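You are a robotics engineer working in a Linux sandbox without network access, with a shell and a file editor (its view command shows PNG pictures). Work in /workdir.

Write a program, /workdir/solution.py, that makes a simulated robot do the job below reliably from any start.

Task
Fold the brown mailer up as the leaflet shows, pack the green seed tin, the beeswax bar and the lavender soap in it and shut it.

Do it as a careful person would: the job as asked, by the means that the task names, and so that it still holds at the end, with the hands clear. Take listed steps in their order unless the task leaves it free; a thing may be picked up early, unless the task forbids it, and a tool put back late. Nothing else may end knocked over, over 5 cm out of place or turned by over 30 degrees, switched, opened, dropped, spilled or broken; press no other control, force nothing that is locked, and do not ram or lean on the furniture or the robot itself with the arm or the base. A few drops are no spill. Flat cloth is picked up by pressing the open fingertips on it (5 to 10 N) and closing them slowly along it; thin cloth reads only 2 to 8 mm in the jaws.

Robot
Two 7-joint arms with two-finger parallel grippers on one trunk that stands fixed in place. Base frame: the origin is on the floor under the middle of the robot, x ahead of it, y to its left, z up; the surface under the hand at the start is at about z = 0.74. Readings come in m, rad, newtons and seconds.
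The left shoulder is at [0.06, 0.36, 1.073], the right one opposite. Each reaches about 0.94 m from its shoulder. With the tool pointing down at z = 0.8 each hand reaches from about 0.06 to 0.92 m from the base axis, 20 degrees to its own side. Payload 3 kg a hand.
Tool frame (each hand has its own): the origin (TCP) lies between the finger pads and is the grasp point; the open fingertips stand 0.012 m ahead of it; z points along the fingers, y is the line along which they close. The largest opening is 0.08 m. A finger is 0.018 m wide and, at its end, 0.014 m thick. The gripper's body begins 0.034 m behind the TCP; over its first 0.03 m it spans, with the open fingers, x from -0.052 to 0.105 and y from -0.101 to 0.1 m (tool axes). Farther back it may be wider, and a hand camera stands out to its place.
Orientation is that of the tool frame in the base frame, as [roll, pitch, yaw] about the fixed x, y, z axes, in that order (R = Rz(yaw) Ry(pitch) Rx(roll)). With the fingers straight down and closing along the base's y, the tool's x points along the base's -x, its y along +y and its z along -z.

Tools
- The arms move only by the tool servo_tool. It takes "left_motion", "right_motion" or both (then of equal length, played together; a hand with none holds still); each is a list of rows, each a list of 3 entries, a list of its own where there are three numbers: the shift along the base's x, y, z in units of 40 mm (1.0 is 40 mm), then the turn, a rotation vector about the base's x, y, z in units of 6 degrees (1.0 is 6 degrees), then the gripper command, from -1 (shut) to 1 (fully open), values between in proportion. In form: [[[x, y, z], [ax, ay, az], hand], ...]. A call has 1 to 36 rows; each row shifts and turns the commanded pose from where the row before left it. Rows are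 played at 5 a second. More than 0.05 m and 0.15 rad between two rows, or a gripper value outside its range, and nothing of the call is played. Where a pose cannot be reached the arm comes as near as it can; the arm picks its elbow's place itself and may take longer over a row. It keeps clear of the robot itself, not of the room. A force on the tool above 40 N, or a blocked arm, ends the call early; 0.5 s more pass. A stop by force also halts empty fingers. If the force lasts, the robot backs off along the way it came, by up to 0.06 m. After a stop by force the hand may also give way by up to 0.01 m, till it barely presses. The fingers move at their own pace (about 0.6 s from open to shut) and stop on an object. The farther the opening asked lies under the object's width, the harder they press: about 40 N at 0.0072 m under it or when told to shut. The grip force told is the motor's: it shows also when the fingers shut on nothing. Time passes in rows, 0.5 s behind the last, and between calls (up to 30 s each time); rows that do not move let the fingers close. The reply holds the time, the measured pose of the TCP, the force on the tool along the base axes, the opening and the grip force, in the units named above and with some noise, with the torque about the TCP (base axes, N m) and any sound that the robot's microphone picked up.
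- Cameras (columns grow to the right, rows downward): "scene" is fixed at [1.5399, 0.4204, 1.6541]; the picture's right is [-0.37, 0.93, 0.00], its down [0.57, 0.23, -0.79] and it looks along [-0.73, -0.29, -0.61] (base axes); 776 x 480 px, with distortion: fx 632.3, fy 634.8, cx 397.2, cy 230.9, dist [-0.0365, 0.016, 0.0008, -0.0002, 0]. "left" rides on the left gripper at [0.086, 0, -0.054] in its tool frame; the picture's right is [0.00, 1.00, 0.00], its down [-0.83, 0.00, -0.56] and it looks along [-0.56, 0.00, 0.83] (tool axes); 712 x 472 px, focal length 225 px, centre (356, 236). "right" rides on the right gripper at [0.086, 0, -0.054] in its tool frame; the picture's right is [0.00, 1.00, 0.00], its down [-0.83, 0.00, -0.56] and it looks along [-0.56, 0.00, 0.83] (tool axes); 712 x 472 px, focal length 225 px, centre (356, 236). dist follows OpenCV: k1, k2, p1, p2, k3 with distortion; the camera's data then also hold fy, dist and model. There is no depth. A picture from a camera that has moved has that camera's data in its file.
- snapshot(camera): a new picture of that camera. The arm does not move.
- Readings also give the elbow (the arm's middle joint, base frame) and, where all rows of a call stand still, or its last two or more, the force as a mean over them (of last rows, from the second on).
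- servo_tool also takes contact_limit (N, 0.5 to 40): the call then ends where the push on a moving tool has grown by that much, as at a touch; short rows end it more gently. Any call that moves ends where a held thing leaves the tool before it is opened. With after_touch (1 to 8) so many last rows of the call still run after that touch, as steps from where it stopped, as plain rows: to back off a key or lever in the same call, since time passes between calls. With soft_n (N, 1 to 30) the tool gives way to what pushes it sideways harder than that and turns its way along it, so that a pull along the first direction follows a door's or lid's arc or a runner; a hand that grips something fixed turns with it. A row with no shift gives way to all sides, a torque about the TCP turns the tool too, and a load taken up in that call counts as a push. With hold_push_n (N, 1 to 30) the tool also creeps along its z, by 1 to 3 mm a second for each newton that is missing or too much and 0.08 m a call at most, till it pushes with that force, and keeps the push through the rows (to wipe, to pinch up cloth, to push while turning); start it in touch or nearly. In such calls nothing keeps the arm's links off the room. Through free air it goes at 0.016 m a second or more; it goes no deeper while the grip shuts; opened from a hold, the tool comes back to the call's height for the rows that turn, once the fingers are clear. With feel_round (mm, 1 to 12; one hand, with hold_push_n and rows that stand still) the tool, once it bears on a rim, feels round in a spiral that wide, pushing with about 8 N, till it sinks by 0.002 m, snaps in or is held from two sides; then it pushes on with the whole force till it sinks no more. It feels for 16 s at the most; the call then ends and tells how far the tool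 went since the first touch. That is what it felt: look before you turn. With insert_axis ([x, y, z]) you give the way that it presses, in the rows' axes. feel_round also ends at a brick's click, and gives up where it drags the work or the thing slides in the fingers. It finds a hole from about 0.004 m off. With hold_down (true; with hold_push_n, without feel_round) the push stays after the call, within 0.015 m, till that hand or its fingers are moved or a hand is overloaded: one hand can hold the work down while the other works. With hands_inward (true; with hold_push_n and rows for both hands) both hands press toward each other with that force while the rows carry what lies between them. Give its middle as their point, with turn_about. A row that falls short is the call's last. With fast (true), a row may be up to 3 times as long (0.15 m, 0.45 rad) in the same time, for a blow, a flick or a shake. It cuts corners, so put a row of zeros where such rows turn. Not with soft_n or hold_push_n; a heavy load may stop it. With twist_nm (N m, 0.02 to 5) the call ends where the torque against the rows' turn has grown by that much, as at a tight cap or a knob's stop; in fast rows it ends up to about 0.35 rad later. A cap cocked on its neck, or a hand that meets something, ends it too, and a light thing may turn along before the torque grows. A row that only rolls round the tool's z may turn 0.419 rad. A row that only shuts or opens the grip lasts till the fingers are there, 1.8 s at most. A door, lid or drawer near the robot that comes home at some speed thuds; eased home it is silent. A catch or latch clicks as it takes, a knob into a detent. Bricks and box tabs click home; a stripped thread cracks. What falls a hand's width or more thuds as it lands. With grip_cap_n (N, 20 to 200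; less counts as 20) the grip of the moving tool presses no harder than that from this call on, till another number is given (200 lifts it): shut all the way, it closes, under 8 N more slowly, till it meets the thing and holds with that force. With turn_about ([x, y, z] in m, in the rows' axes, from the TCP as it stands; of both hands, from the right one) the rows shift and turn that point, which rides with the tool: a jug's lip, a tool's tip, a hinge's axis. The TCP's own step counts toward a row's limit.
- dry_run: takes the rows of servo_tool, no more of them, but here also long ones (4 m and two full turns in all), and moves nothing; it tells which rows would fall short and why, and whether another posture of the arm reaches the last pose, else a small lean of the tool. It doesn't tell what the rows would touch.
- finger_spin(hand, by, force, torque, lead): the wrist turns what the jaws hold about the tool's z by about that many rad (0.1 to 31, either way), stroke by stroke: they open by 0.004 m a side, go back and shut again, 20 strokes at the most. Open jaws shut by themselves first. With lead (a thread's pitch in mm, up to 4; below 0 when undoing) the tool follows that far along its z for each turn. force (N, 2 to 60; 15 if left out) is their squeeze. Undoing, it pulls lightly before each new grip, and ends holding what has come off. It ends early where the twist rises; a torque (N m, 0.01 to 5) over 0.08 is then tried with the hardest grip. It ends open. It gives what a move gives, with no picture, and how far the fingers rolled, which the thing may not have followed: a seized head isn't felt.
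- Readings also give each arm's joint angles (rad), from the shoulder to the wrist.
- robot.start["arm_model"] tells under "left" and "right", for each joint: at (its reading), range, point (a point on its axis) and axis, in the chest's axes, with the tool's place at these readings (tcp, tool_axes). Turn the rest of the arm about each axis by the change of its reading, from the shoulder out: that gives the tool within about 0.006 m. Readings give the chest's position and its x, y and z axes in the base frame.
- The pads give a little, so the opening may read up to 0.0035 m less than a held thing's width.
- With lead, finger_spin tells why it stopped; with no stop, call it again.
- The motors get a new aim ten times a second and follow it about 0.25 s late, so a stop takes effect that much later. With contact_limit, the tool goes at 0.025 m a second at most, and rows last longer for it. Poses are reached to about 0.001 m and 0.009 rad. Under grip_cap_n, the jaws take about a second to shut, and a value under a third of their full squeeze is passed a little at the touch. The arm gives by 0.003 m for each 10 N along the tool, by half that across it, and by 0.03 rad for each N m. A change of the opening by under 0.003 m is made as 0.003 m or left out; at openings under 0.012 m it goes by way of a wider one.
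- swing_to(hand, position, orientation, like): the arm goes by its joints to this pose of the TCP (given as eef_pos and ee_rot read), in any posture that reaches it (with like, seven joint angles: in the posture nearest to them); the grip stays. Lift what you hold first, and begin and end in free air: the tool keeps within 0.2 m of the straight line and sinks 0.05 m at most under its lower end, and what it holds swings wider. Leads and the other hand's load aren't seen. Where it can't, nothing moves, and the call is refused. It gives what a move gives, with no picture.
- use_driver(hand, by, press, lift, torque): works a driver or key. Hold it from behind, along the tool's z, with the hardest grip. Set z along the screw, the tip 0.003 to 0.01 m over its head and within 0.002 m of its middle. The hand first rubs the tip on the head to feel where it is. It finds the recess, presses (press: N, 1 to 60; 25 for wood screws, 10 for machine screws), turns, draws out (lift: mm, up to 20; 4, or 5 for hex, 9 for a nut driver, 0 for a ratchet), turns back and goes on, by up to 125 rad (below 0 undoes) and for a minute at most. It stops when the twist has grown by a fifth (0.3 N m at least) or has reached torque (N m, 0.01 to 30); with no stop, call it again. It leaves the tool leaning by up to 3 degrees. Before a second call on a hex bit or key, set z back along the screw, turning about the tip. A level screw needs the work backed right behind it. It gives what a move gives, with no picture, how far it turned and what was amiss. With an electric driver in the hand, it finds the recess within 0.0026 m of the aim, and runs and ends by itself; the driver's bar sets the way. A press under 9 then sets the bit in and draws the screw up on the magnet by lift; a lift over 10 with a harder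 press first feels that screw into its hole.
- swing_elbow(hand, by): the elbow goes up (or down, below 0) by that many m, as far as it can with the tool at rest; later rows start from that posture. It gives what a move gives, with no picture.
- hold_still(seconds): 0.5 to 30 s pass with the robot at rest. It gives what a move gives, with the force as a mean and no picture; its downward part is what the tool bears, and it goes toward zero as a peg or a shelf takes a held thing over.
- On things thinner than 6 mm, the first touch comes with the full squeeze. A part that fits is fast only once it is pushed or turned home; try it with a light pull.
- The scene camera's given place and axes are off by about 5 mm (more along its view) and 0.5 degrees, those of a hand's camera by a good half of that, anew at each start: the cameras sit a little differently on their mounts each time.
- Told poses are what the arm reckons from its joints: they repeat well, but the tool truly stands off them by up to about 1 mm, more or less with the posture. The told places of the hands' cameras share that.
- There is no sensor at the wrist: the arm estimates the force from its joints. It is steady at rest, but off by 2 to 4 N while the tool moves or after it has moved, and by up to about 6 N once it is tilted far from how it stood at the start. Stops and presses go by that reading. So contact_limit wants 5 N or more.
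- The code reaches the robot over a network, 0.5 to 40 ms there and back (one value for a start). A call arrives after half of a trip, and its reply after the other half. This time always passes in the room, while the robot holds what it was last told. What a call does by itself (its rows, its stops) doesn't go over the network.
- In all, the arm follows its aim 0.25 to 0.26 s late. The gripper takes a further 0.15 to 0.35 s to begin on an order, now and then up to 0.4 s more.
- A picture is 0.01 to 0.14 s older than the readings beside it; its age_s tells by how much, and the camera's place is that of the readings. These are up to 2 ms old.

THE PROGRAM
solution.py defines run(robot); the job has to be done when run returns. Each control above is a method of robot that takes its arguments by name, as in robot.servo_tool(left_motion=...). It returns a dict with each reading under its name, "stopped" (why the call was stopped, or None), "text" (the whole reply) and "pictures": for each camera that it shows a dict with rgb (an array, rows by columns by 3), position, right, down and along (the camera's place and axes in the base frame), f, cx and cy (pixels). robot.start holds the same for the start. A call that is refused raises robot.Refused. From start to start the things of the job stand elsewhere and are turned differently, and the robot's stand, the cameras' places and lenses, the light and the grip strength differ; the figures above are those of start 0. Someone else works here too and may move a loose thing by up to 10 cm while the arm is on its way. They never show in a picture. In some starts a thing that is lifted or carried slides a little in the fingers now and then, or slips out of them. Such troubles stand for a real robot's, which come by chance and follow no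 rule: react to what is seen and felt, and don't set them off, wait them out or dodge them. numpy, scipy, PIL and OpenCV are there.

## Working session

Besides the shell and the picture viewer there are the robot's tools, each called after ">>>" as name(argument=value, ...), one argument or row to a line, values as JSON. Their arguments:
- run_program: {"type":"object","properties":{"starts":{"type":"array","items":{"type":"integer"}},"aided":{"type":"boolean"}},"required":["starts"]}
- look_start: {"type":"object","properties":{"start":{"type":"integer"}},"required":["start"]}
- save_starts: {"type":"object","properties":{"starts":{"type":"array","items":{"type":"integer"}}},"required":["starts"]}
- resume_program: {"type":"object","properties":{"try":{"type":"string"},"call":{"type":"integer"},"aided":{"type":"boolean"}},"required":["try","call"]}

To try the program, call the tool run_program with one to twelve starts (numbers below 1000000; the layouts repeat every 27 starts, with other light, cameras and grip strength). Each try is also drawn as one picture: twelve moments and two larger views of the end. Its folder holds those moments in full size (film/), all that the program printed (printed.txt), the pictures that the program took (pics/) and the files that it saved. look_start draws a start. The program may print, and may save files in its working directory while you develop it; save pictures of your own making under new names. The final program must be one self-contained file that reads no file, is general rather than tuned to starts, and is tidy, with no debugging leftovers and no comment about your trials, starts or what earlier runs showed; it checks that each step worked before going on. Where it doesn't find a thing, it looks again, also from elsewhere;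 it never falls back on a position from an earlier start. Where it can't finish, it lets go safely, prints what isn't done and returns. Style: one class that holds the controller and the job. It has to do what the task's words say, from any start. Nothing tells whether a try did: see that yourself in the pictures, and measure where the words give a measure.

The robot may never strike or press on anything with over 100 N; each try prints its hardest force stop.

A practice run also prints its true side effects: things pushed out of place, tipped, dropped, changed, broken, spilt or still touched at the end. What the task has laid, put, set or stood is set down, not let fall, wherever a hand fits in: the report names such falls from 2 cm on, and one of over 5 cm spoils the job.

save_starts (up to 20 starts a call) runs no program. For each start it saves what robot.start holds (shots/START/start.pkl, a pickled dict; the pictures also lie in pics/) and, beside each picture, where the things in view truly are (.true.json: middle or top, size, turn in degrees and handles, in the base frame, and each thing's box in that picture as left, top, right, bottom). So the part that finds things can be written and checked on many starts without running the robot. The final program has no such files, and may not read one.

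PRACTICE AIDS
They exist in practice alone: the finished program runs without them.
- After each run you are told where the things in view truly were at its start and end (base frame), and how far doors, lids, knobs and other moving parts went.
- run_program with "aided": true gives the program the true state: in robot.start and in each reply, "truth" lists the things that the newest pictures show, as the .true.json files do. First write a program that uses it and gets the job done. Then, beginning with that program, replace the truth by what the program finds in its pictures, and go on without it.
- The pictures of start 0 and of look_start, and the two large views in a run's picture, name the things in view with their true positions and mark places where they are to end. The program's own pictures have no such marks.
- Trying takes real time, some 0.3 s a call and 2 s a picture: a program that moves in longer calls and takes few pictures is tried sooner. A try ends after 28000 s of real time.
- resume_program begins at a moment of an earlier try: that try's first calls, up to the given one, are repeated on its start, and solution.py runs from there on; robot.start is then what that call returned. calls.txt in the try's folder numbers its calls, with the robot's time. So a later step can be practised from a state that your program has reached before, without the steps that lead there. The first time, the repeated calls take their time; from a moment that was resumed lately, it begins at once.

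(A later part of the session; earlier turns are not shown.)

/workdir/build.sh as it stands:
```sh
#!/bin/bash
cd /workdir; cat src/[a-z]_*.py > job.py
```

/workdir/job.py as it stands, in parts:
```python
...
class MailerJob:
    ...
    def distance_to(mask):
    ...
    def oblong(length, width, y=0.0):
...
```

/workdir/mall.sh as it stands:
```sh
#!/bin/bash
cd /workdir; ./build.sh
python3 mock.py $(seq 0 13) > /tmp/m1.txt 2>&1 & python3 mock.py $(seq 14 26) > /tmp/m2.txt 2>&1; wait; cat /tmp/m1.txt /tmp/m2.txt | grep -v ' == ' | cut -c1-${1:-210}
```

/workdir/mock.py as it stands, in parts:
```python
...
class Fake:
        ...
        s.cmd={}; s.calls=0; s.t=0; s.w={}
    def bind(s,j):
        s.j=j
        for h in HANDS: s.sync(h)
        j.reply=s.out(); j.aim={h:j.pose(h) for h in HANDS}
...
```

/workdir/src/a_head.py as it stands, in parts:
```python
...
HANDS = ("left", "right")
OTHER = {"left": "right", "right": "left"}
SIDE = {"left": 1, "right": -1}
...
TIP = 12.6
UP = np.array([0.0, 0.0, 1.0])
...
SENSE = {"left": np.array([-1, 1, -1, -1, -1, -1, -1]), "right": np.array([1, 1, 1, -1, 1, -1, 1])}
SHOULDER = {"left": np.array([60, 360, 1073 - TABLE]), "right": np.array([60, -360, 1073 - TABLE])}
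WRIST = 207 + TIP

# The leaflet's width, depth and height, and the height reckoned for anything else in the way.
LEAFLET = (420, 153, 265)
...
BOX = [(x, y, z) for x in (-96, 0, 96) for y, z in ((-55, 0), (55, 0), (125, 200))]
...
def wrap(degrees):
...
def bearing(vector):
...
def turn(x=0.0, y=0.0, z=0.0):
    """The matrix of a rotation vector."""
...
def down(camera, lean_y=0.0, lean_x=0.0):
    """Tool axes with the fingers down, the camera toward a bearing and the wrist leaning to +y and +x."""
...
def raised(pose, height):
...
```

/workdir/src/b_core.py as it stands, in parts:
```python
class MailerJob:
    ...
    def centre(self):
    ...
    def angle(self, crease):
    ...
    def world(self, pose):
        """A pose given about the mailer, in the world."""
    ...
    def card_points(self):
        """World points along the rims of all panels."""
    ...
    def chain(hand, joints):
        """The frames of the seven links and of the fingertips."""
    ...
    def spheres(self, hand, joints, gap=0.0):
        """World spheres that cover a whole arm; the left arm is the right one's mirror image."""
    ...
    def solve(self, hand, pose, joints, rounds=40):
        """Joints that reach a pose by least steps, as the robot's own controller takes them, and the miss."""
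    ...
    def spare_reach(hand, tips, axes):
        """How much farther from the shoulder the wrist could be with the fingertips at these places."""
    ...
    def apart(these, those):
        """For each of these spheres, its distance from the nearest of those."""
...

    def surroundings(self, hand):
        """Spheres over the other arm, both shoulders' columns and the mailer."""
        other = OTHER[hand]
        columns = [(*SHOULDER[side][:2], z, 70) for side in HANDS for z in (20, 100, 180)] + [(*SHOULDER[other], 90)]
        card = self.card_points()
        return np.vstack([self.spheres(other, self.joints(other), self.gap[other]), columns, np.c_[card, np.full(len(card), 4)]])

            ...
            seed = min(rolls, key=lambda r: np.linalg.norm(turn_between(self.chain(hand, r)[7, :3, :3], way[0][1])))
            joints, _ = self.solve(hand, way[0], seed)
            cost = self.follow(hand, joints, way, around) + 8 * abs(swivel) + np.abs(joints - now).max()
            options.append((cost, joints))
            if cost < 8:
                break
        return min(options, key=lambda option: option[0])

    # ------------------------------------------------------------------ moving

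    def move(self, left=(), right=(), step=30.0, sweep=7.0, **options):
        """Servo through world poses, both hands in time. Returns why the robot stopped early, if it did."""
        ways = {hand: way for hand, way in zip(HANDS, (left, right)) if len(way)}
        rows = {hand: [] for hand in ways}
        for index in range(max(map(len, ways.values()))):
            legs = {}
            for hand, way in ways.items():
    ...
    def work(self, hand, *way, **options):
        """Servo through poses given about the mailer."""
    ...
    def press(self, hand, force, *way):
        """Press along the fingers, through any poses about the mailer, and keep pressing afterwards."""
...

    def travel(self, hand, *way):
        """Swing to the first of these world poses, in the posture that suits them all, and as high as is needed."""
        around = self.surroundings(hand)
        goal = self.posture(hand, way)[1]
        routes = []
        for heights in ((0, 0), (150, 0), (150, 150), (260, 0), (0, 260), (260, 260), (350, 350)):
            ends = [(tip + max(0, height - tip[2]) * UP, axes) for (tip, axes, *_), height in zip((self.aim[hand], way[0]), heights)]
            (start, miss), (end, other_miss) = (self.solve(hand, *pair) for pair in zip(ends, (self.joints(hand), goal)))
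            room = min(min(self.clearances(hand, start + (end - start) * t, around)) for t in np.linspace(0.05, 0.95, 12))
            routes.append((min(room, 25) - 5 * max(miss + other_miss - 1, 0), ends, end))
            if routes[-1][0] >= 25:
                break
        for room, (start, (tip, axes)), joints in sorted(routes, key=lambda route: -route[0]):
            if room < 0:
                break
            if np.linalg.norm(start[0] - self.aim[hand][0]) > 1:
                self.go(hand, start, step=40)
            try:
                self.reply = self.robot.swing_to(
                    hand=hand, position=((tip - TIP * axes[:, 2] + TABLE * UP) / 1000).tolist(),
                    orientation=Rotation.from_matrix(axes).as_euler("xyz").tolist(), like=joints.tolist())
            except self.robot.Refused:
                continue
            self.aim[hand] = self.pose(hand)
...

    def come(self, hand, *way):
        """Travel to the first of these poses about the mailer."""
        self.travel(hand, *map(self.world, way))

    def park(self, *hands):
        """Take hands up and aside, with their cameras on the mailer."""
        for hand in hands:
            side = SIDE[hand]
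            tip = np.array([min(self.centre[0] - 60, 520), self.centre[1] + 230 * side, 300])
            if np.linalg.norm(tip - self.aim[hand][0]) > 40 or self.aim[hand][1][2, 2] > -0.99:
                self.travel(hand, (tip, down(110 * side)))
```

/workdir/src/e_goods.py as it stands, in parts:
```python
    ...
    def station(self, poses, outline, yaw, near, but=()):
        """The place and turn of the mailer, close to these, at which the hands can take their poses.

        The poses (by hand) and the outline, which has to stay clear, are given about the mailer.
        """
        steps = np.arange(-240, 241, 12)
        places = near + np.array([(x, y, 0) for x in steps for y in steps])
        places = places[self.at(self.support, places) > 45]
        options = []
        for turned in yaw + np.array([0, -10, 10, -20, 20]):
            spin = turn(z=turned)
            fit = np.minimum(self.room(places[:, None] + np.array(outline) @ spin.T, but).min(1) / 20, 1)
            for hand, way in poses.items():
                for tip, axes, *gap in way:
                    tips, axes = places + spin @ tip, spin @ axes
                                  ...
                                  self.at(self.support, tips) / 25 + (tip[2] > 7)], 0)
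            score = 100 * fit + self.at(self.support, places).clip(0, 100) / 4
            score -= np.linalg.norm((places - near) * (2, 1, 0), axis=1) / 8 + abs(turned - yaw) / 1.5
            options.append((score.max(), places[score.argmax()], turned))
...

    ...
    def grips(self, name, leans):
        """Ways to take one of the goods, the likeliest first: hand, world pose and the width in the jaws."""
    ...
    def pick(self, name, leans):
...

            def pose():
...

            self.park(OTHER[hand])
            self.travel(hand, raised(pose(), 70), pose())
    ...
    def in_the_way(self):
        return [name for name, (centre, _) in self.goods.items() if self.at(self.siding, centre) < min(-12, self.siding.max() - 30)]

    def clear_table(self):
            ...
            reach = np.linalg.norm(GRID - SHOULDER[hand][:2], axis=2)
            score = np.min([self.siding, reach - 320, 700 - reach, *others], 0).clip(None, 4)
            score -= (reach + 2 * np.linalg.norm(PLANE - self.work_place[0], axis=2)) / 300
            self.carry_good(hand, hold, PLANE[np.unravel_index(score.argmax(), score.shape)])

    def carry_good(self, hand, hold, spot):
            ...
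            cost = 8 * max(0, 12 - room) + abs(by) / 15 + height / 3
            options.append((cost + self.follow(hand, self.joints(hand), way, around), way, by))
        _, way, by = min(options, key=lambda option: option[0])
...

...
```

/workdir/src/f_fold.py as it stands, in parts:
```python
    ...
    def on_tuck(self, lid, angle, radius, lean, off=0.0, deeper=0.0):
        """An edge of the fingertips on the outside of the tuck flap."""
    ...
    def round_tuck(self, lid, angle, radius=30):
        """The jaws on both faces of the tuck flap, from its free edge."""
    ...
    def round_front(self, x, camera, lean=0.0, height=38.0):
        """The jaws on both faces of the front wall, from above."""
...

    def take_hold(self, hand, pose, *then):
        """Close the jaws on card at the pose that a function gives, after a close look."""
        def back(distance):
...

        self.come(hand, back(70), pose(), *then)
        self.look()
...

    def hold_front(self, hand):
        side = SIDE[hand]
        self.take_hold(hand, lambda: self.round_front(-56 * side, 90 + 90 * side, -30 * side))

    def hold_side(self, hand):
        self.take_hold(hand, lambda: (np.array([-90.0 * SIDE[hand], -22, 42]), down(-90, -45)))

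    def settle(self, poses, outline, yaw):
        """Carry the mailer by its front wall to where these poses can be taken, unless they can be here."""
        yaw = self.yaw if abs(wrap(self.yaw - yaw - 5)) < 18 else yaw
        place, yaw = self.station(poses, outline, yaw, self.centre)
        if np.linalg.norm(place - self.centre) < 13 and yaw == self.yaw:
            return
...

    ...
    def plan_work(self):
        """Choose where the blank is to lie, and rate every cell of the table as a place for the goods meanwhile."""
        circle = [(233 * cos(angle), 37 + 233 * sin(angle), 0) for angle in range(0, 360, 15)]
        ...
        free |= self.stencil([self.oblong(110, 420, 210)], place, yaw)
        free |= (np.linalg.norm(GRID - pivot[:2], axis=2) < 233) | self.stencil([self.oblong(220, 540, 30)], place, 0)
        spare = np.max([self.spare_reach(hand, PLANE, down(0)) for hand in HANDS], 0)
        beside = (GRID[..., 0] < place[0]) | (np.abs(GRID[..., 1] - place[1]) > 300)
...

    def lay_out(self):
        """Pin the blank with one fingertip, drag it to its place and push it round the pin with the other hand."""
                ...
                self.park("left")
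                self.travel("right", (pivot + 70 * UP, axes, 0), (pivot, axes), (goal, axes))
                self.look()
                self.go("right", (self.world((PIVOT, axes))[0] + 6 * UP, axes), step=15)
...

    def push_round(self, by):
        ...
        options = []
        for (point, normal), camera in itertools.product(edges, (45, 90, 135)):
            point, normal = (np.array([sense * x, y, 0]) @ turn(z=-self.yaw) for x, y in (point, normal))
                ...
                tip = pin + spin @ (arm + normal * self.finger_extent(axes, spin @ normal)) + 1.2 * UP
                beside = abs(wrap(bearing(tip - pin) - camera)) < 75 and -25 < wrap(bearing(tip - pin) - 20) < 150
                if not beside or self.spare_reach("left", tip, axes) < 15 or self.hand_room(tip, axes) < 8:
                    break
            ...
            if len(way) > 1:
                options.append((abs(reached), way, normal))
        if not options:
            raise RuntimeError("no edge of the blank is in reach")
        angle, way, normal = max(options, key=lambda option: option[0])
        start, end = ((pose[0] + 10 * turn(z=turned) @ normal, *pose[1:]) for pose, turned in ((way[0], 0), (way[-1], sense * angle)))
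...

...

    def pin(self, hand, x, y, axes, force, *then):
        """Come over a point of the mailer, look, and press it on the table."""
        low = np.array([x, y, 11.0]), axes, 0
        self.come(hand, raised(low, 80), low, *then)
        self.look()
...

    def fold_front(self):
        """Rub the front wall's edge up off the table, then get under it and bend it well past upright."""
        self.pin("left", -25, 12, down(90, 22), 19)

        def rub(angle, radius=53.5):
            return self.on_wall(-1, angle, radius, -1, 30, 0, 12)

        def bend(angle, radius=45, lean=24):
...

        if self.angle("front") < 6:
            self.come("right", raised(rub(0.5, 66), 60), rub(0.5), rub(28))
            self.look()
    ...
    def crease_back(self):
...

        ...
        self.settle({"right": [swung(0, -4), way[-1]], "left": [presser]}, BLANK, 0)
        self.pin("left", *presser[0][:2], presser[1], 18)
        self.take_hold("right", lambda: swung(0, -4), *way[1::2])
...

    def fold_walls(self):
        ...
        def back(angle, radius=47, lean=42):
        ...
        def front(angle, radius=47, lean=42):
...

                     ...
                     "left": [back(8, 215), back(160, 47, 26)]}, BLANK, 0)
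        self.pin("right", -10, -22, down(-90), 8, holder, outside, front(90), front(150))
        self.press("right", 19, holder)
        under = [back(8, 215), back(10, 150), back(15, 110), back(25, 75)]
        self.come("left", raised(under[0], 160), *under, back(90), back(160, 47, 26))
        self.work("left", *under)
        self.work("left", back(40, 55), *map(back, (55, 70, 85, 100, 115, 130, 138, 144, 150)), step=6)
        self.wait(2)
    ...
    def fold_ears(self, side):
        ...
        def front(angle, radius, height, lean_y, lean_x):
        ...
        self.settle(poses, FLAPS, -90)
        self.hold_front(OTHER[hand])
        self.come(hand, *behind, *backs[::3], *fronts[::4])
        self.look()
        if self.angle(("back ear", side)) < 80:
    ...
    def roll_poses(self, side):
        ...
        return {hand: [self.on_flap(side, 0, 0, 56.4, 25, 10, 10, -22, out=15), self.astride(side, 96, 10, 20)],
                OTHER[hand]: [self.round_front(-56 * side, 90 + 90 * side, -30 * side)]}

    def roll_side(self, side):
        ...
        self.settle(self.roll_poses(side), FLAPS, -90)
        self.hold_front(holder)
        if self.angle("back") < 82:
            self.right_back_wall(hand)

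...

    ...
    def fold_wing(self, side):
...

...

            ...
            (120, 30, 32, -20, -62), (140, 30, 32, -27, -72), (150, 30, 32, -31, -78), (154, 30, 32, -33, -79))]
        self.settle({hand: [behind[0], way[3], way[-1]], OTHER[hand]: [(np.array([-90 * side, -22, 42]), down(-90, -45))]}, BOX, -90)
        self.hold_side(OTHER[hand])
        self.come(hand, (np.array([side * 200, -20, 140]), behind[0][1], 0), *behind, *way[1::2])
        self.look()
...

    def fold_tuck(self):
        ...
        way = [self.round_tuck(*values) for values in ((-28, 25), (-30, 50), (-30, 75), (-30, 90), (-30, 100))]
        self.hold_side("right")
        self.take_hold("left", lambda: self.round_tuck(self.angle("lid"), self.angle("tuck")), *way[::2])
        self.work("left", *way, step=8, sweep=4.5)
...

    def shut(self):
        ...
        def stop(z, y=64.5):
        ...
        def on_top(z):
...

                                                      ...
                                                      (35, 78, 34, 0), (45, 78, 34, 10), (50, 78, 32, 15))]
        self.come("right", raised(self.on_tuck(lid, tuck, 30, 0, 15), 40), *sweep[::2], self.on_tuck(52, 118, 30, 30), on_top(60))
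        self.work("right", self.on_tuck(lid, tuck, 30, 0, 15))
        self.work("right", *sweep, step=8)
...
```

```bash
cd /workdir && python3 - <<'EOF'
p='/workdir/src/b_core.py'; s=open(p).read()
old=s[s.index('    def surroundings(self, hand):'):s.index('    # ------------------------------------------------------------------ moving')]
new='''    def fixtures(self, hand):
        """Spheres over both shoulders' columns, the other shoulder and the mailer."""
        columns = [(*SHOULDER[side][:2], z, 70) for side in HANDS for z in (20, 100, 180)] + [(*SHOULDER[OTHER[hand]], 90)]
        card = self.card_points()
        return np.vstack([columns, np.c_[card, np.full(len(card), 4)]])

    def surroundings(self, hand):
        other = OTHER[hand]
        return np.vstack([self.spheres(other, self.joints(other), self.gap[other]), self.fixtures(hand)])

    def clearances(self, balls, around):
        """For each sphere of an arm beyond its shoulder, the distance from anything else."""
        return np.min([self.apart(balls, around), np.minimum(self.room(balls[:, :3]), balls[:, 2]) - balls[:, 3]], 0)[2:]

    @staticmethod
    def narrow(room):
        return max(0, 50 - room) ** 2 / 10

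    def follow(self, hand, joints, way, around):
        """What it costs to servo through poses from these joints, and the arm's spheres at each of them."""
        miss, free, shapes = 0.0, np.inf, []
        for pose in way:
            joints, error = self.solve(hand, pose, joints, 15)
            miss, free = max(miss, error), min(free, np.abs(joints - self.limits).min())
            shapes.append(self.spheres(hand, joints, self.gap[hand]))
        room = min(self.clearances(balls[:ARM], around).min() for balls in shapes)
        return 30 * miss + max(0, 40 - 100 * free) ** 2 / 10 + self.narrow(room), np.array(shapes)

    def postures(self, hand, way, around):
        """Postures in which to begin a way, the plainest first: cost, joints and the spheres along the way."""
        heading = np.radians(bearing(way[0][0] - SHOULDER[hand])) * SENSE[hand][0]
        for wrist, swivel in itertools.product((0, 2, -2), (0, 0.7, -0.7, 1.4)):
            seed = np.array([heading - 0.8 * swivel, 0.3 + 0.4 * abs(swivel), swivel, 1.9, wrist, 0.9, 0])
            seed[6] = np.radians(bearing(way[0][1][:, 0] @ self.chain(hand, seed)[7, :3, :3])) * SENSE[hand][6]
            seed[6] = np.clip((seed[6] - self.limits[:, 6].mean() + np.pi) % (2 * np.pi) - np.pi + self.limits[:, 6].mean(), *self.limits[:, 6])
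            joints, _ = self.solve(hand, way[0], seed)
            cost, shapes = self.follow(hand, joints, way, around)
            yield cost + 8 * abs(swivel) + 3 * abs(wrist) + np.abs(joints - self.joints(hand)).max(), joints, shapes

    def posture(self, hand, way, partner=()):
        """The cost and the joints of the best posture for a way that leaves room for the other hand's coming one."""
        other = OTHER[hand]
        partners = list(self.postures(other, partner, self.fixtures(other))) if partner else []
        options = []
        for cost, joints, mine in self.postures(hand, way, self.fixtures(hand) if partner else self.surroundings(hand)):
            cost += min([more + self.narrow(min(self.apart(np.vstack(these[:, :ARM]), np.vstack(those)).min()
                                                for these, those in ((mine, theirs), (theirs, mine))))
                         for more, _, theirs in partners], default=0)
            options.append((cost, joints))
            if cost < 8:
                break
        return min(options, key=lambda option: option[0])

'''
s=s.replace(old,new)
old=s[s.index('    def travel(self, hand, *way):'):s.index('            if np.linalg.norm(start[0] - self.aim[hand][0]) > 1:')]
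new='''    def travel(self, hand, *way, partner=()):
        """Swing to the first of these world poses, in the posture that suits them all, and as high as is needed."""
        around = self.surroundings(hand)
        goal = self.posture(hand, way, partner)[1]

        def room_at(joints):
            return self.clearances(self.spheres(hand, joints, self.gap[hand]), around).min()

        routes = []
        for heights in ((0, 0), (150, 0), (150, 150), (260, 0), (0, 260), (260, 260), (350, 350), (450, 450)):
            ends = [(tip + max(0, height - tip[2]) * UP, axes) for (tip, axes, *_), height in zip((self.aim[hand], way[0]), heights)]
            (start, miss), (end, other_miss) = (self.solve(hand, *pair) for pair in zip(ends, (self.joints(hand), goal)))
            path = [np.linspace(self.joints(hand), start, 4)[2:] if heights[0] else [], np.linspace(start, end, 14)[1:-1],
                    np.linspace(end, goal, 4)[:2] if heights[1] else []]
            room = min(map(room_at, itertools.chain(*path)))
            routes.append((min(room, 25) - 5 * max(miss + other_miss - 1, 0), ends, end))
            if routes[-1][0] >= 25:
                break
        for room, (start, (tip, axes)), joints in sorted(routes, key=lambda route: -route[0]):
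            if room < min(0, room_at(self.joints(hand))):
                break
'''
s=s.replace(old,new)
s=s.replace('''    def come(self, hand, *way):
        """Travel to the first of these poses about the mailer."""
        self.travel(hand, *map(self.world, way))
''','''    def come(self, hand, *way, partner=()):
        """Travel to the first of these poses about the mailer."""
        self.travel(hand, *map(self.world, way), partner=[self.world(pose) for pose in partner])
''')
open(p,'w').write(s)
p='/workdir/src/a_head.py'; s=open(p).read()
s=s.replace("WRIST = 207 + TIP\n","WRIST = 207 + TIP\nARM = 17  # of an arm's spheres, so many cover its links and the rest its hand\n")
open(p,'w').write(s)
p='/workdir/src/e_goods.py'; s=open(p).read()
s=s.replace("self.follow(hand, self.joints(hand), way, around), way, by))","self.follow(hand, self.joints(hand), way, around)[0], way, by))")
open(p,'w').write(s)
p='/workdir/src/f_fold.py'; s=open(p).read()
s=s.replace("def take_hold(self, hand, pose, *then):","def take_hold(self, hand, pose, *then, partner=()):").replace("self.come(hand, back(70), pose(), *then)","self.come(hand, back(70), pose(), *then, partner=partner)")
s=s.replace('''    def hold_front(self, hand):
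        side = SIDE[hand]
        self.take_hold(hand, lambda: self.round_front(-56 * side, 90 + 90 * side, -30 * side))

    def hold_side(self, hand):
        self.take_hold(hand, lambda: (np.array([-90.0 * SIDE[hand], -22, 42]), down(-90, -45)))
''','''    def front_hold(self, hand):
        side = SIDE[hand]
        return self.round_front(-56 * side, 90 + 90 * side, -30 * side)

    @staticmethod
    def side_hold(hand):
        return np.array([-90.0 * SIDE[hand], -22, 42]), down(-90, -45)
''')
s=s.replace("def pin(self, hand, x, y, axes, force, *then):","def pin(self, hand, x, y, axes, force, *then, partner=()):").replace("self.come(hand, raised(low, 80), low, *then)","self.come(hand, raised(low, 80), low, *then, partner=partner)")
s=s.replace('''        self.pin("left", -25, 12, down(90, 22), 19)

        def rub''','''        def rub''').replace('''        if self.angle("front") < 6:
''','''        self.pin("left", -25, 12, down(90, 22), 19, partner=[rub(0.5), bend(35, 48, 20), bend(138)])
        if self.angle("front") < 6:
''')
s=s.replace('''self.pin("left", *presser[0][:2], presser[1], 18)''','''self.pin("left", *presser[0][:2], presser[1], 18, partner=way[1::2])''')
s=s.replace('''        self.pin("right", -10, -22, down(-90), 8, holder, outside, front(90), front(150))
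        self.press("right", 19, holder)
        under = [back(8, 215), back(10, 150), back(15, 110), back(25, 75)]
''','''        under = [back(8, 215), back(10, 150), back(15, 110), back(25, 75)]
        self.pin("right", -10, -22, down(-90), 8, holder, outside, front(90), front(150), partner=[under[0], back(90), back(150)])
        self.press("right", 19, holder)
''')
s=s.replace('''        self.hold_front(OTHER[hand])
        self.come(hand, *behind, *backs[::3], *fronts[::4])
''','''        way = behind + backs[::3] + fronts[::4]
        self.take_hold(OTHER[hand], partial(self.front_hold, OTHER[hand]), partner=way)
        self.come(hand, *way)
''')
s=s.replace('''                OTHER[hand]: [self.round_front(-56 * side, 90 + 90 * side, -30 * side)]}''','''                OTHER[hand]: [self.front_hold(OTHER[hand])]}''')
s=s.replace('''        self.hold_front(holder)
''','''        self.take_hold(holder, partial(self.front_hold, holder), partner=self.roll_poses(side)[hand])
''')
s=s.replace('''        self.settle({hand: [behind[0], way[3], way[-1]], OTHER[hand]: [(np.array([-90 * side, -22, 42]), down(-90, -45))]}, BOX, -90)
        self.hold_side(OTHER[hand])
''','''        self.settle({hand: [behind[0], way[3], way[-1]], OTHER[hand]: [self.side_hold(OTHER[hand])]}, BOX, -90)
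        self.take_hold(OTHER[hand], partial(self.side_hold, OTHER[hand]), partner=behind + way[1::2])
''')
s=s.replace('''        self.hold_side("right")
''','''        self.take_hold("right", partial(self.side_hold, "right"), partner=[self.round_tuck(-17, 0), *way[::2]])
''')
s=s.replace('''self.on_tuck(52, 118, 30, 30), on_top(60))
        self.work("right", self.on_tuck(lid''','''self.on_tuck(52, 118, 30, 30), on_top(60),
                  partner=[stop(130, 120), stop(11)])
        self.work("right", self.on_tuck(lid''')
s=s.replace('''        place, yaw = self.station(poses, outline, yaw, self.centre)
''','''        near = self.centre if yaw == self.yaw else np.array([max(self.work_place[0][0], 560 - yaw / 1.5), self.centre[1], 0])
        place, yaw = self.station(poses, outline, yaw, near)
''')
s=s.replace('''                beside = abs(wrap(bearing(tip - pin) - camera)) < 75 and -25 < wrap(bearing(tip - pin) - 20) < 150
''','''                beside = abs(wrap(bearing(tip - pin) - camera)) < 75 and wrap(bearing(tip - pin) - bearing(pin - SHOULDER["left"]) - 20) > 32
''')
s=s.replace('''                self.travel("right", (pivot + 70 * UP, axes, 0), (pivot, axes), (goal, axes))
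''','''                self.travel("right", (pivot + 70 * UP, axes, 0), (pivot, axes), (goal, axes),
                            partner=[(goal + 200 * turn(z=angle)[:, 0], down(90)) for angle in (130, 80, 30)])
''')
s=s.replace("itertools.product(edges, (45, 90, 135))","itertools.product(edges, (60, 90, 120))")
s=s.replace('''                options.append((abs(reached), way, normal))
''','''                options.append((abs(reached) - self.posture("left", way[::3] + way[-1:])[0] / 5, abs(reached), way, normal))
''').replace("        angle, way, normal = max(options","        _, angle, way, normal = max(options")
open(p,'w').write(s)
EOF
sed -i 's/^    def bind(s,j):/    def bind(s,j):\n        assert len(j.spheres("left",s.q["left"]))-len(j.hand_spheres())==ARM/' mock.py; ./mall.sh 200 | grep -v lw6-card
```

```text
 0 laying the blank out   [561.  -5.   0.] c25 2s miss=-13[travel:436<lay_out:1020] joint=0[r1 travel:436<lay_out:1020]
 1 folding the tuck flap  [644.  32. -90.] c5 1s  FAIL no free way for the left hand travel:449<take_hold:939<fold_tuck:1331 NOTDONE
 3 laying the blank out   [562. -20.  -0.] c16 1s arms=-8[Lbox-Rbulge travel:436<push_round:1062<lay_out:1030]
 3 folding a wing         [620.  64. -90.] c25 1s joint=3[l7 travel:447<take_hold:939<fold_wing:1313]
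 3 packing the beeswax ba [620.  64. -90.] c1 0s  FAIL no free way for the left hand travel:449<pick:767<pack:835 NOTDONE
 4 making room            [632. 202. -95.] c33 2s  NOTDONE
 4 laying the blank out   [530. 217.   0.] c12 1s miss=-168[lift_off:405<lay_out:1018] joint=0[r2 lay_out:1026] FAIL the right hand fell short shift:388<lift_off:405<lay_out:1018 NOTDONE
 5 folding a wing         [620.  53. -90.] c26 1s joint=3[l7 travel:438<take_hold:939<fold_wing:1313]
 5 folding the tuck flap  [620.  53. -90.] c9 1s  FAIL no free way for the left hand travel:449<take_hold:939<fold_tuck:1331 NOTDONE
 7 making room            [ 551.  177. -148.] c20 2s  FAIL no free way for the left hand travel:449<pick:767<clear_table:806 NOTDONE
 8 laying the blank out   [ 523.  143. -135.] c0 0s  FAIL no free way for the left hand travel:449<park:461<lay_out:1019 NOTDONE
 9 laying the blank out   [559.  35.  -0.] c18 1s joint=0[l3 push_round:1063<lay_out:1030]
 9 folding a wing         [608.  71. -90.] c16 1s joint=1[l7 travel:447<take_hold:939<fold_wing:1313]
10 making room            [545. 191. 180.] c11 1s arms=-24[Lwrist-Rfinger carry_good:826<clear_table:811] FAIL no free way for the left hand travel:449<pick:767<clear_table:806 NOTDONE
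11 making room            [576. 144. 179.] c10 1s  FAIL no free way for the left hand travel:449<pick:767<clear_table:806 NOTDONE
12 making room            [650. 282. -72.] c22 1s  NOTDONE
12 laying the blank out   [650. 282. -72.] c1 0s  FAIL no free way for the right hand travel:449<lay_out:1020 NOTDONE
14 making room            [621. -43. 172.] c33 2s joint=0[r7 set_down:798<carry_good:828<clear_table:811]
14 folding the tuck flap  [620.  14. -90.] c5 1s  FAIL no free way for the left hand travel:449<take_hold:939<fold_tuck:1331 NOTDONE
15 making room            [627. 125.  64.] c20 2s  FAIL no free way for the left hand travel:449<pick:767<clear_table:806 NOTDONE
16 laying the blank out   [564. 128.   0.] c19 2s arms=-21[Lbox-Rbar travel:447<push_round:1062<lay_out:1030]
17 folding a wing         [596. 102. -90.] c16 1s joint=1[l7 let_go:412<fold_wing:1323]
17 packing the beeswax ba [596. 102. -90.] c1 0s  FAIL no free way for the left hand travel:449<pick:767<pack:835 NOTDONE
18 folding a wing         [620.  62. -90.] c25 1s joint=3[l7 travel:447<take_hold:939<fold_wing:1313]
18 folding the tuck flap  [620.  62. -90.] c20 1s arms=-55[Lfore-Rfore fold_tuck:1332] joint=0[l6 fold_tuck:1332] miss=-10[fold_tuck:1332]
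19 laying the blank out   [552.  94.   0.] c19 1s arms=1[Lwrist-Rbulge push_round:1063<lay_out:1030]
20 laying the blank out   [567.  58.   0.] c18 1s arms=-2[Lbox-Rbulge travel:436<push_round:1062<lay_out:1030]
20 folding a wing         [608.  94. -90.] c16 1s joint=3[l7 travel:447<take_hold:939<fold_wing:1313]
21 folding the tuck flap  [620.  39. -90.] c5 1s  FAIL no free way for the left hand travel:449<take_hold:939<fold_tuck:1331 NOTDONE
22 folding a wing         [620.  49. -90.] c16 1s joint=2[l7 travel:447<take_hold:939<fold_wing:1313]
22 folding the tuck flap  [620.  49. -90.] c9 1s  FAIL no free way for the left hand travel:449<take_hold:939<fold_tuck:1331 NOTDONE
23 folding the tuck flap  [620.  -4. -90.] c5 1s  FAIL no free way for the left hand travel:449<take_hold:939<fold_tuck:1331 NOTDONE
24 folding a wing         [ 620.   94. -100.] c16 1s joint=4[r6 fold_wing:1317]
24 folding the tuck flap  [ 620.   94. -100.] c9 1s  FAIL no free way for the left hand travel:449<take_hold:939<fold_tuck:1331 NOTDONE
25 making room            [589. 232.  22.] c22 2s arms=-0[Lbody-Rbulge travel:438<pick:767<clear_table:806] FAIL no free way for the left hand travel:449<pick:767<clear_table:806 NOTDONE
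```

```bash
cd /workdir && python3 mock.py 11 8 -tmak | cut -c1-130 | awk 'NR<12||/FAIL/||/park/' ; python3 mock.py 14 "-tfolding the tu" | cut -c1-130; python3 mock.py 4 12 -v | cut -c1-130
```

```text
    r [516. -86. 300.] cam -110 lean 0 [ 54.  -3.  -0. 215.  -0. 102. -68.] travel:438<park:461<pick:766<clear_table:806
    l [826.  -4.  79.] cam 1 lean 36 [  50.  108.   -8.  119.  -61.   38. -212.] travel:438<pick:767<clear_table:806
    l [826.  -4.  33.] cam 1 lean 36 [  51.  118.  -10.  111.  -62.   35. -210.] pick:770<clear_table:806
    l [826.  -4.   9.] cam 1 lean 36 [  51.  125.  -11.  106.  -62.   34. -209.] pick:771<clear_table:806
    l [826.  -4.   9.] cam 1 lean 36 [  51.  125.  -11.  106.  -62.   34. -209.] pick:773<clear_table:806
    l [826.  -4.  21.] cam 1 lean 36 [  51.  122.  -11.  108.  -62.   35. -209.] pick:774<clear_table:806
    l [359. -10.  19.] cam 1 lean 36 [ 205.   85. -104.  250.  -91.  -14.  -93.] carry_good:826<clear_table:811
    l [359. -10.   7.] cam 1 lean 36 [ 204.   90. -103.  249.  -89.  -16.  -91.] set_down:795<carry_good:828<clear_table:811
    l [359. -10.   7.] cam 1 lean 36 [ 204.   90. -103.  249.  -89.  -16.  -91.] set_down:796<carry_good:828<clear_table:811
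    l [359. -10.  67.] cam 1 lean 36 [ 210.   65. -112.  255.  -96.   -0. -101.] set_down:798<carry_good:828<clear_table:811
11 making room            [576. 144. 179.] c10 1s  FAIL no free way for the left hand travel:449<pick:767<clear_table:806 NOTDONE
    r [463. -87. 300.] cam -110 lean 0 [ 60. -16.  -0. 230.  -0. 100. -63.] travel:438<park:461<pick:766<clear_table:806
 8 laying the blank out   [ 523.  143. -135.] c0 0s  FAIL no free way for the left hand travel:449<park:461<lay_out:1019 NOTDONE
14 making room            [621. -43. 172.] c33 3s joint=0[r7 set_down:798<carry_good:828<clear_table:811]
14 standing both walls up [565. -34.   0.] c20 1s link=-21[lw6-card fold_walls:1152]
    r [548. -76. 150.] cam 180 lean 45 [ 178.   71. -119.  253.  -26.  -28.  116.] travel:438<take_hold:939<fold_tuck:1330
    r [548. -76.  92.] cam 180 lean 45 [ 167.   87. -105.  249.  -21.  -39.  124.] travel:447<take_hold:939<fold_tuck:1330
    r [573. -76.  67.] cam 180 lean 45 [156.  95. -98. 239. -22. -41. 125.] take_hold:941<fold_tuck:1330
    r [598. -76.  42.] cam 180 lean 45 [146. 102. -92. 229. -22. -42. 127.] take_hold:942<fold_tuck:1330
    r [598. -76.  42.] cam 180 lean 45 [146. 102. -92. 229. -22. -42. 127.] take_hold:944<fold_tuck:1330
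14 folding the tuck flap  [620.  14. -90.] c5 1s  FAIL no free way for the left hand travel:449<take_hold:939<fold_tuck:1331 NOTDO
14 == calls 312 looks 46 robot 789s cpu 13s
 4 finding the things     [632. 202. -95.] c3 0s 
 4 making room            [632. 202. -95.] c33 2s  NOTDONE
 4 laying the blank out   [530. 217.   0.] c12 1s miss=-168[lift_off:405<lay_out:1018] joint=0[r2 lay_out:1026] FAIL the right han
 4 == calls 48 looks 7 robot 98s cpu 3s
12 finding the things     [650. 282. -72.] c3 0s 
12 making room            [650. 282. -72.] c22 1s  NOTDONE
12 laying the blank out   [650. 282. -72.] c1 0s  FAIL no free way for the right hand travel:449<lay_out:1020 NOTDONE
12 == calls 26 looks 3 robot 48s cpu 2s
```

```bash
cd /workdir && python3 - <<'EOF'
p='/workdir/src/b_core.py'; s=open(p).read()
s=s.replace('''        miss, free, shapes = 0.0, np.inf, []
''','''        miss, free, inward, shapes = 0.0, np.inf, 0.0, []
''').replace('''            miss, free = max(miss, error), min(free, np.abs(joints - self.limits).min())
''','''            miss, free, inward = max(miss, error), min(free, np.abs(joints - self.limits).min()), max(inward, -joints[2])
''').replace('''return 30 * miss + max(0, 40 - 100 * free) ** 2 / 10 + self.narrow(room), np.array(shapes)''','''return 30 * miss + max(0, 28 - 100 * free) ** 2 / 8 + 80 * inward ** 2 + self.narrow(room), np.array(shapes)''')
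old=s[s.index('    def park(self, *hands):'):]
new='''    def park(self, *hands, wide=False):
        """Take hands up and aside, the higher one first: with their cameras on the mailer, or out of the other's way."""
        for hand in sorted(hands, key=lambda hand: -self.aim[hand][0][2]):
            side = SIDE[hand]
            y = side * max(side * self.centre[1] + 230, 380 if wide else -np.inf)
            tip = np.array([min(self.centre[0] - 60, 520), y, 330 if wide else 300])
            if np.linalg.norm(tip - self.aim[hand][0]) > 40 or self.aim[hand][1][2, 2] > -0.99:
                self.travel(hand, (tip, down(110 * side)))

'''
s=s.replace(old,new); open(p,'w').write(s)
p='/workdir/src/e_goods.py'; s=open(p).read()
s=s.replace("self.park(OTHER[hand])","self.park(OTHER[hand], wide=True)"); open(p,'w').write(s)
EOF
./build.sh; python3 dbg.py 4 12 14 25 7 17 | cut -c1-150; python3 - <<'EOF'
import cv2
im=cv2.imread('/workdir/pics/o.png'); cv2.imwrite('/workdir/pics/o.png',cv2.resize(np.vstack([im[:,:654],im[:,654:1308]]) if (np:=__import__('numpy')) else 0,None,fx=2,fy=2))
EOF
```

```text
4 (array([584., 190.,   0.]), np.int64(0)) (array([584., 190.,   0.]), np.int64(-90)) foot [976. 170.   0.] ['green seed tin', 'lavender soap', 'beesw
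12 (array([596., 186.,   0.]), np.int64(0)) (array([596., 186.,   0.]), np.int64(-90)) foot [976. 182.   0.] ['green seed tin', 'lavender soap']
14 (array([560., -43.,   0.]), np.int64(0)) (array([572.,  41.,   0.]), np.int64(-90)) foot [ 642. -307.    0.] ['green seed tin', 'lavender soap', 'b
25 (array([560., 220.,   0.]), np.int64(0)) (array([536., 316.,   0.]), np.int64(-90)) foot [597. -18.   0.] ['green seed tin', 'lavender soap', 'bees
7 (array([560., 177.,   0.]), np.int64(0)) (array([560., 225.,   0.]), np.int64(-90)) foot [ 541. -121.    0.] ['green seed tin', 'lavender soap', 'be
17 (array([560.,  -7.,   0.]), np.int64(0)) (array([536.,  89.,   0.]), np.int64(-90)) foot [ 596. -233.    0.] ['green seed tin', 'beeswax bar']
```

View /workdir/pics/o.png

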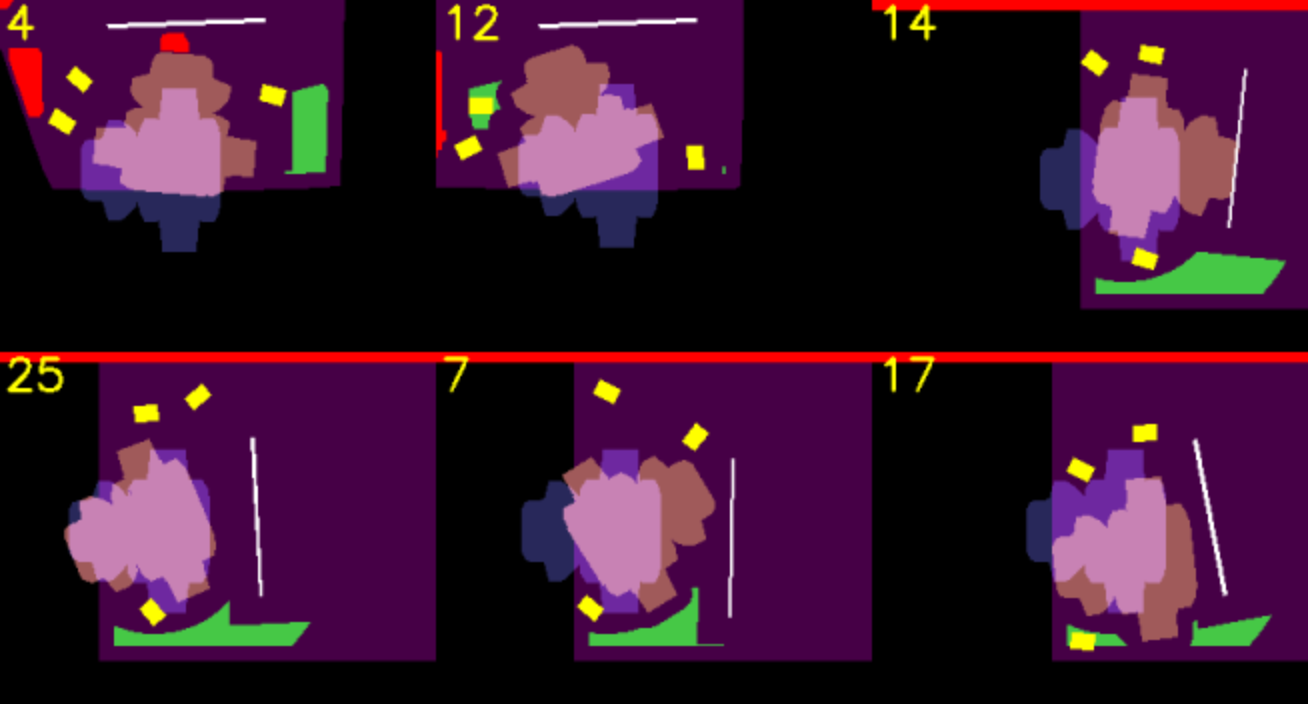

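View /workdir/shots/12/pics/000_scene.png

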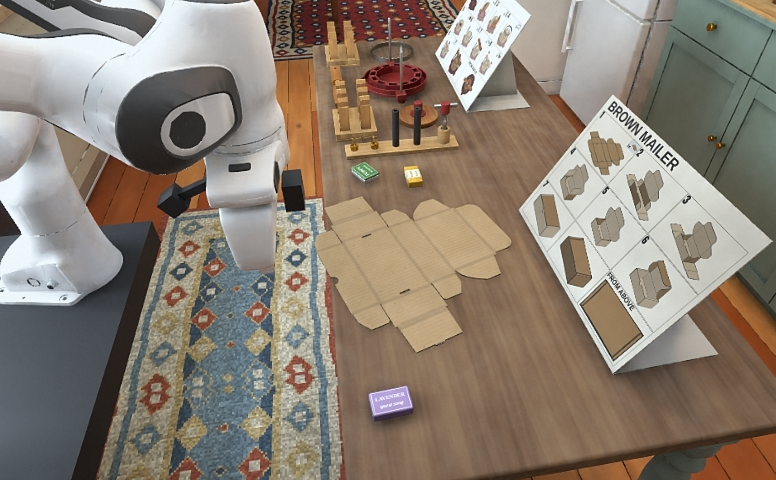

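```bash
cd /workdir && python3 - <<'EOF'
p='/workdir/src/e_goods.py'; s=open(p).read()
s=s.replace("score = 100 * fit + self.at(self.support, places).clip(0, 100) / 4","score = 100 * fit + self.at(self.support, places).clip(0, 120) / 2.5")
s=s.replace('''        return [name for name, (centre, _) in self.goods.items() if self.at(self.siding, centre) < min(-12, self.siding.max() - 30)]
''','''        return [name for name, (centre, _) in self.goods.items() if self.at(self.siding, centre) < 30 or self.grips(name, (5,))[0][0] > 45]
''')
s=s.replace('''            score = np.min([self.siding, reach - 320, 700 - reach, *others], 0).clip(None, 4)
''','''            score = np.min([self.siding - 42, self.support - 40, self.room(PLANE, GOODS) - 80, reach - 330, 740 - reach, *others], 0).clip(None, 4)
''')
open(p,'w').write(s)
p='/workdir/src/f_fold.py'; s=open(p).read()
old=s[s.index('        spare = np.max([self.spare_reach(hand, PLANE'):s.index('    def lay_out(self):')]
new='''        behind = (GRID[..., 0] > place[0]) & (np.abs(GRID[..., 1] - place[1]) < 200)
        self.siding = self.distance_to(free | behind)

'''
s=s.replace(old,new)
s=s.replace("and rate every cell of the table as a place for the goods meanwhile","and map how far each cell of the table is out of the work's way")
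s=s.replace("self.oblong(220, 540, 30)","self.oblong(220, 470, 20)")
open(p,'w').write(s)
EOF
./mall.sh 200 | grep -v lw6-card
```

```text
 0 folding a wing         [644.  19. -70.] c17 1s joint=0[r7 travel:438<take_hold:940<fold_wing:1311]
 0 folding the tuck flap  [644.  19. -70.] c21 1s joint=0[r7 travel:438<take_hold:940<fold_tuck:1328]
 1 folding the tuck flap  [656.   8. -90.] c5 1s  FAIL no free way for the left hand travel:449<take_hold:940<fold_tuck:1329 NOTDONE
 3 laying the blank out   [562. -20.  -0.] c16 1s arms=-8[Lbox-Rbulge travel:436<push_round:1060<lay_out:1028]
 3 folding a wing         [620.  40. -90.] c26 1s joint=3[l7 travel:438<take_hold:940<fold_wing:1311]
 3 folding the tuck flap  [620.  40. -90.] c5 1s  FAIL no free way for the left hand travel:449<take_hold:940<fold_tuck:1329 NOTDONE
 4 laying the blank out   [593. 154.   0.] c11 1s joint=0[r2 lay_out:1024] miss=-166[lift_off:405<lay_out:1016] FAIL the right hand fell short shift:388<lift_off:405<lay_out:1016 NOTDONE
 5 making room            [700.   3. 104.] c35 3s joint=0[l1 travel:436<park:462<pick:767<clear_table:807] miss=-57[travel:436<park:462<pick:767<clear_table:807]
 5 laying the blank out   [558.   5.   0.] c19 1s joint=0[r1 travel:436<lay_out:1018] miss=-14[travel:436<lay_out:1018]
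 5 folding a wing         [620.  29. -90.] c25 1s joint=1[l7 travel:447<take_hold:940<fold_wing:1311]
 5 folding the tuck flap  [620.  29. -90.] c5 1s  FAIL no free way for the left hand travel:449<take_hold:940<fold_tuck:1329 NOTDONE
 6 folding a wing         [620.  57. -90.] c26 1s joint=4[l7 travel:438<take_hold:940<fold_wing:1311]
 6 folding the tuck flap  [620.  57. -90.] c20 1s arms=-56[Lfore-Rfore fold_tuck:1332] joint=0[l6 fold_tuck:1330] miss=-4[fold_tuck:1330]
 9 folding a wing         [608.  35. -90.] c26 1s joint=0[l7 travel:438<take_hold:940<fold_wing:1311]
12 laying the blank out   [650. 282. -72.] c0 0s  FAIL no free way for the right hand travel:449<lay_out:1018 NOTDONE
13 folding a wing         [620.  51. -90.] c25 1s joint=2[l7 travel:447<take_hold:940<fold_wing:1311]
13 folding the tuck flap  [620.  51. -90.] c9 1s  FAIL no free way for the left hand travel:449<take_hold:940<fold_tuck:1329 NOTDONE
14 folding a wing         [620. -10. -90.] c26 1s joint=1[l7 travel:438<take_hold:940<fold_wing:1311]
14 folding a wing         [620. -10. -90.] c17 1s joint=1[r7 travel:438<take_hold:940<fold_wing:1311]
14 folding the tuck flap  [620. -10. -90.] c5 1s joint=1[r7 travel:438<take_hold:940<fold_tuck:1328] FAIL no free way for the left hand travel:449<take_hold:940<fold_tuck:1329 NOTDONE
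15 folding a wing         [ 608.  207. -100.] c16 1s joint=1[r6 fold_wing:1319]
15 folding the tuck flap  [ 608.  207. -100.] c22 1s joint=0[l5 fold_tuck:1330] miss=-20[fold_tuck:1330]
15 packing the lavender s [ 608.  207. -100.] c16 0s miss=-3[pack:843]
17 making room            [487. -79.   6.] c23 1s room=-72[carry_good:827<clear_table:812]
17 laying the blank out   [487. -79.   6.] c1 0s  FAIL no free way for the right hand travel:449<lay_out:1018 NOTDONE
18 folding a wing         [620.  38. -90.] c25 1s joint=2[l7 travel:447<take_hold:940<fold_wing:1311]
18 folding the tuck flap  [620.  38. -90.] c5 1s  FAIL no free way for the left hand travel:449<take_hold:940<fold_tuck:1329 NOTDONE
19 laying the blank out   [560.  78.   0.] c18 1s miss=-103[travel:436<park:462<lay_out:1017] arms=-3[Lwrist-Rbulge push_round:1061<lay_out:1028] joint=0[l1 travel:436<park:462<lay_out:1017] FAIL no f
20 laying the blank out   [567.  58.   0.] c17 1s arms=-2[Lbox-Rbulge travel:436<push_round:1060<lay_out:1028]
20 folding a wing         [620.  58. -90.] c25 1s joint=3[l7 travel:447<take_hold:940<fold_wing:1311]
20 folding the tuck flap  [620.  58. -90.] c20 1s arms=-56[Lfore-Rfore fold_tuck:1332] joint=0[l6 fold_tuck:1330] miss=-6[fold_tuck:1330]
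21 folding a wing         [620.   3. -90.] c25 1s joint=1[l7 travel:438<take_hold:940<fold_wing:1311]
21 folding a wing         [620.   3. -90.] c17 1s joint=1[r7 travel:438<take_hold:940<fold_wing:1311]
21 folding the tuck flap  [620.   3. -90.] c5 1s joint=1[r7 travel:438<take_hold:940<fold_tuck:1328] FAIL no free way for the left hand travel:449<take_hold:940<fold_tuck:1329 NOTDONE
22 folding a wing         [620.  13. -90.] c26 1s joint=1[l7 travel:438<take_hold:940<fold_wing:1311]
22 folding a wing         [620.  13. -90.] c17 1s joint=0[r7 travel:438<take_hold:940<fold_wing:1311]
22 folding the tuck flap  [620.  13. -90.] c5 1s joint=0[r7 travel:438<take_hold:940<fold_tuck:1328] FAIL no free way for the left hand travel:449<take_hold:940<fold_tuck:1329 NOTDONE
23 folding the tuck flap  [ 620.  -28. -100.] c5 1s joint=0[r7 travel:447<take_hold:940<fold_tuck:1328] FAIL no free way for the left hand travel:449<take_hold:940<fold_tuck:1329 NOTDONE
24 making room            [573. -50.  29.] c21 2s joint=0[r6 set_down:799<carry_good:829<clear_table:812]
24 packing the beeswax ba [620.  70. -90.] c6 1s joint=0[r3 travel:438<pick:768<pack:836] miss=-54[pick:772<pack:836] FAIL the right hand fell short pick:772<pack:836 NOTDONE
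25 making room            [589. 232.  22.] c33 3s room=1[carry_good:827<clear_table:812]
25 creasing the back wall [356. 195.   0.] c24 1s joint=0[l6 crease_back:1125] miss=-22[crease_back:1125] FAIL the left hand fell short crease_back:1125 NOTDONE
26 making room            [545. 109. 176.] c10 2s  FAIL no free way for the right hand travel:449<park:462<pick:767<clear_table:807 NOTDONE
```

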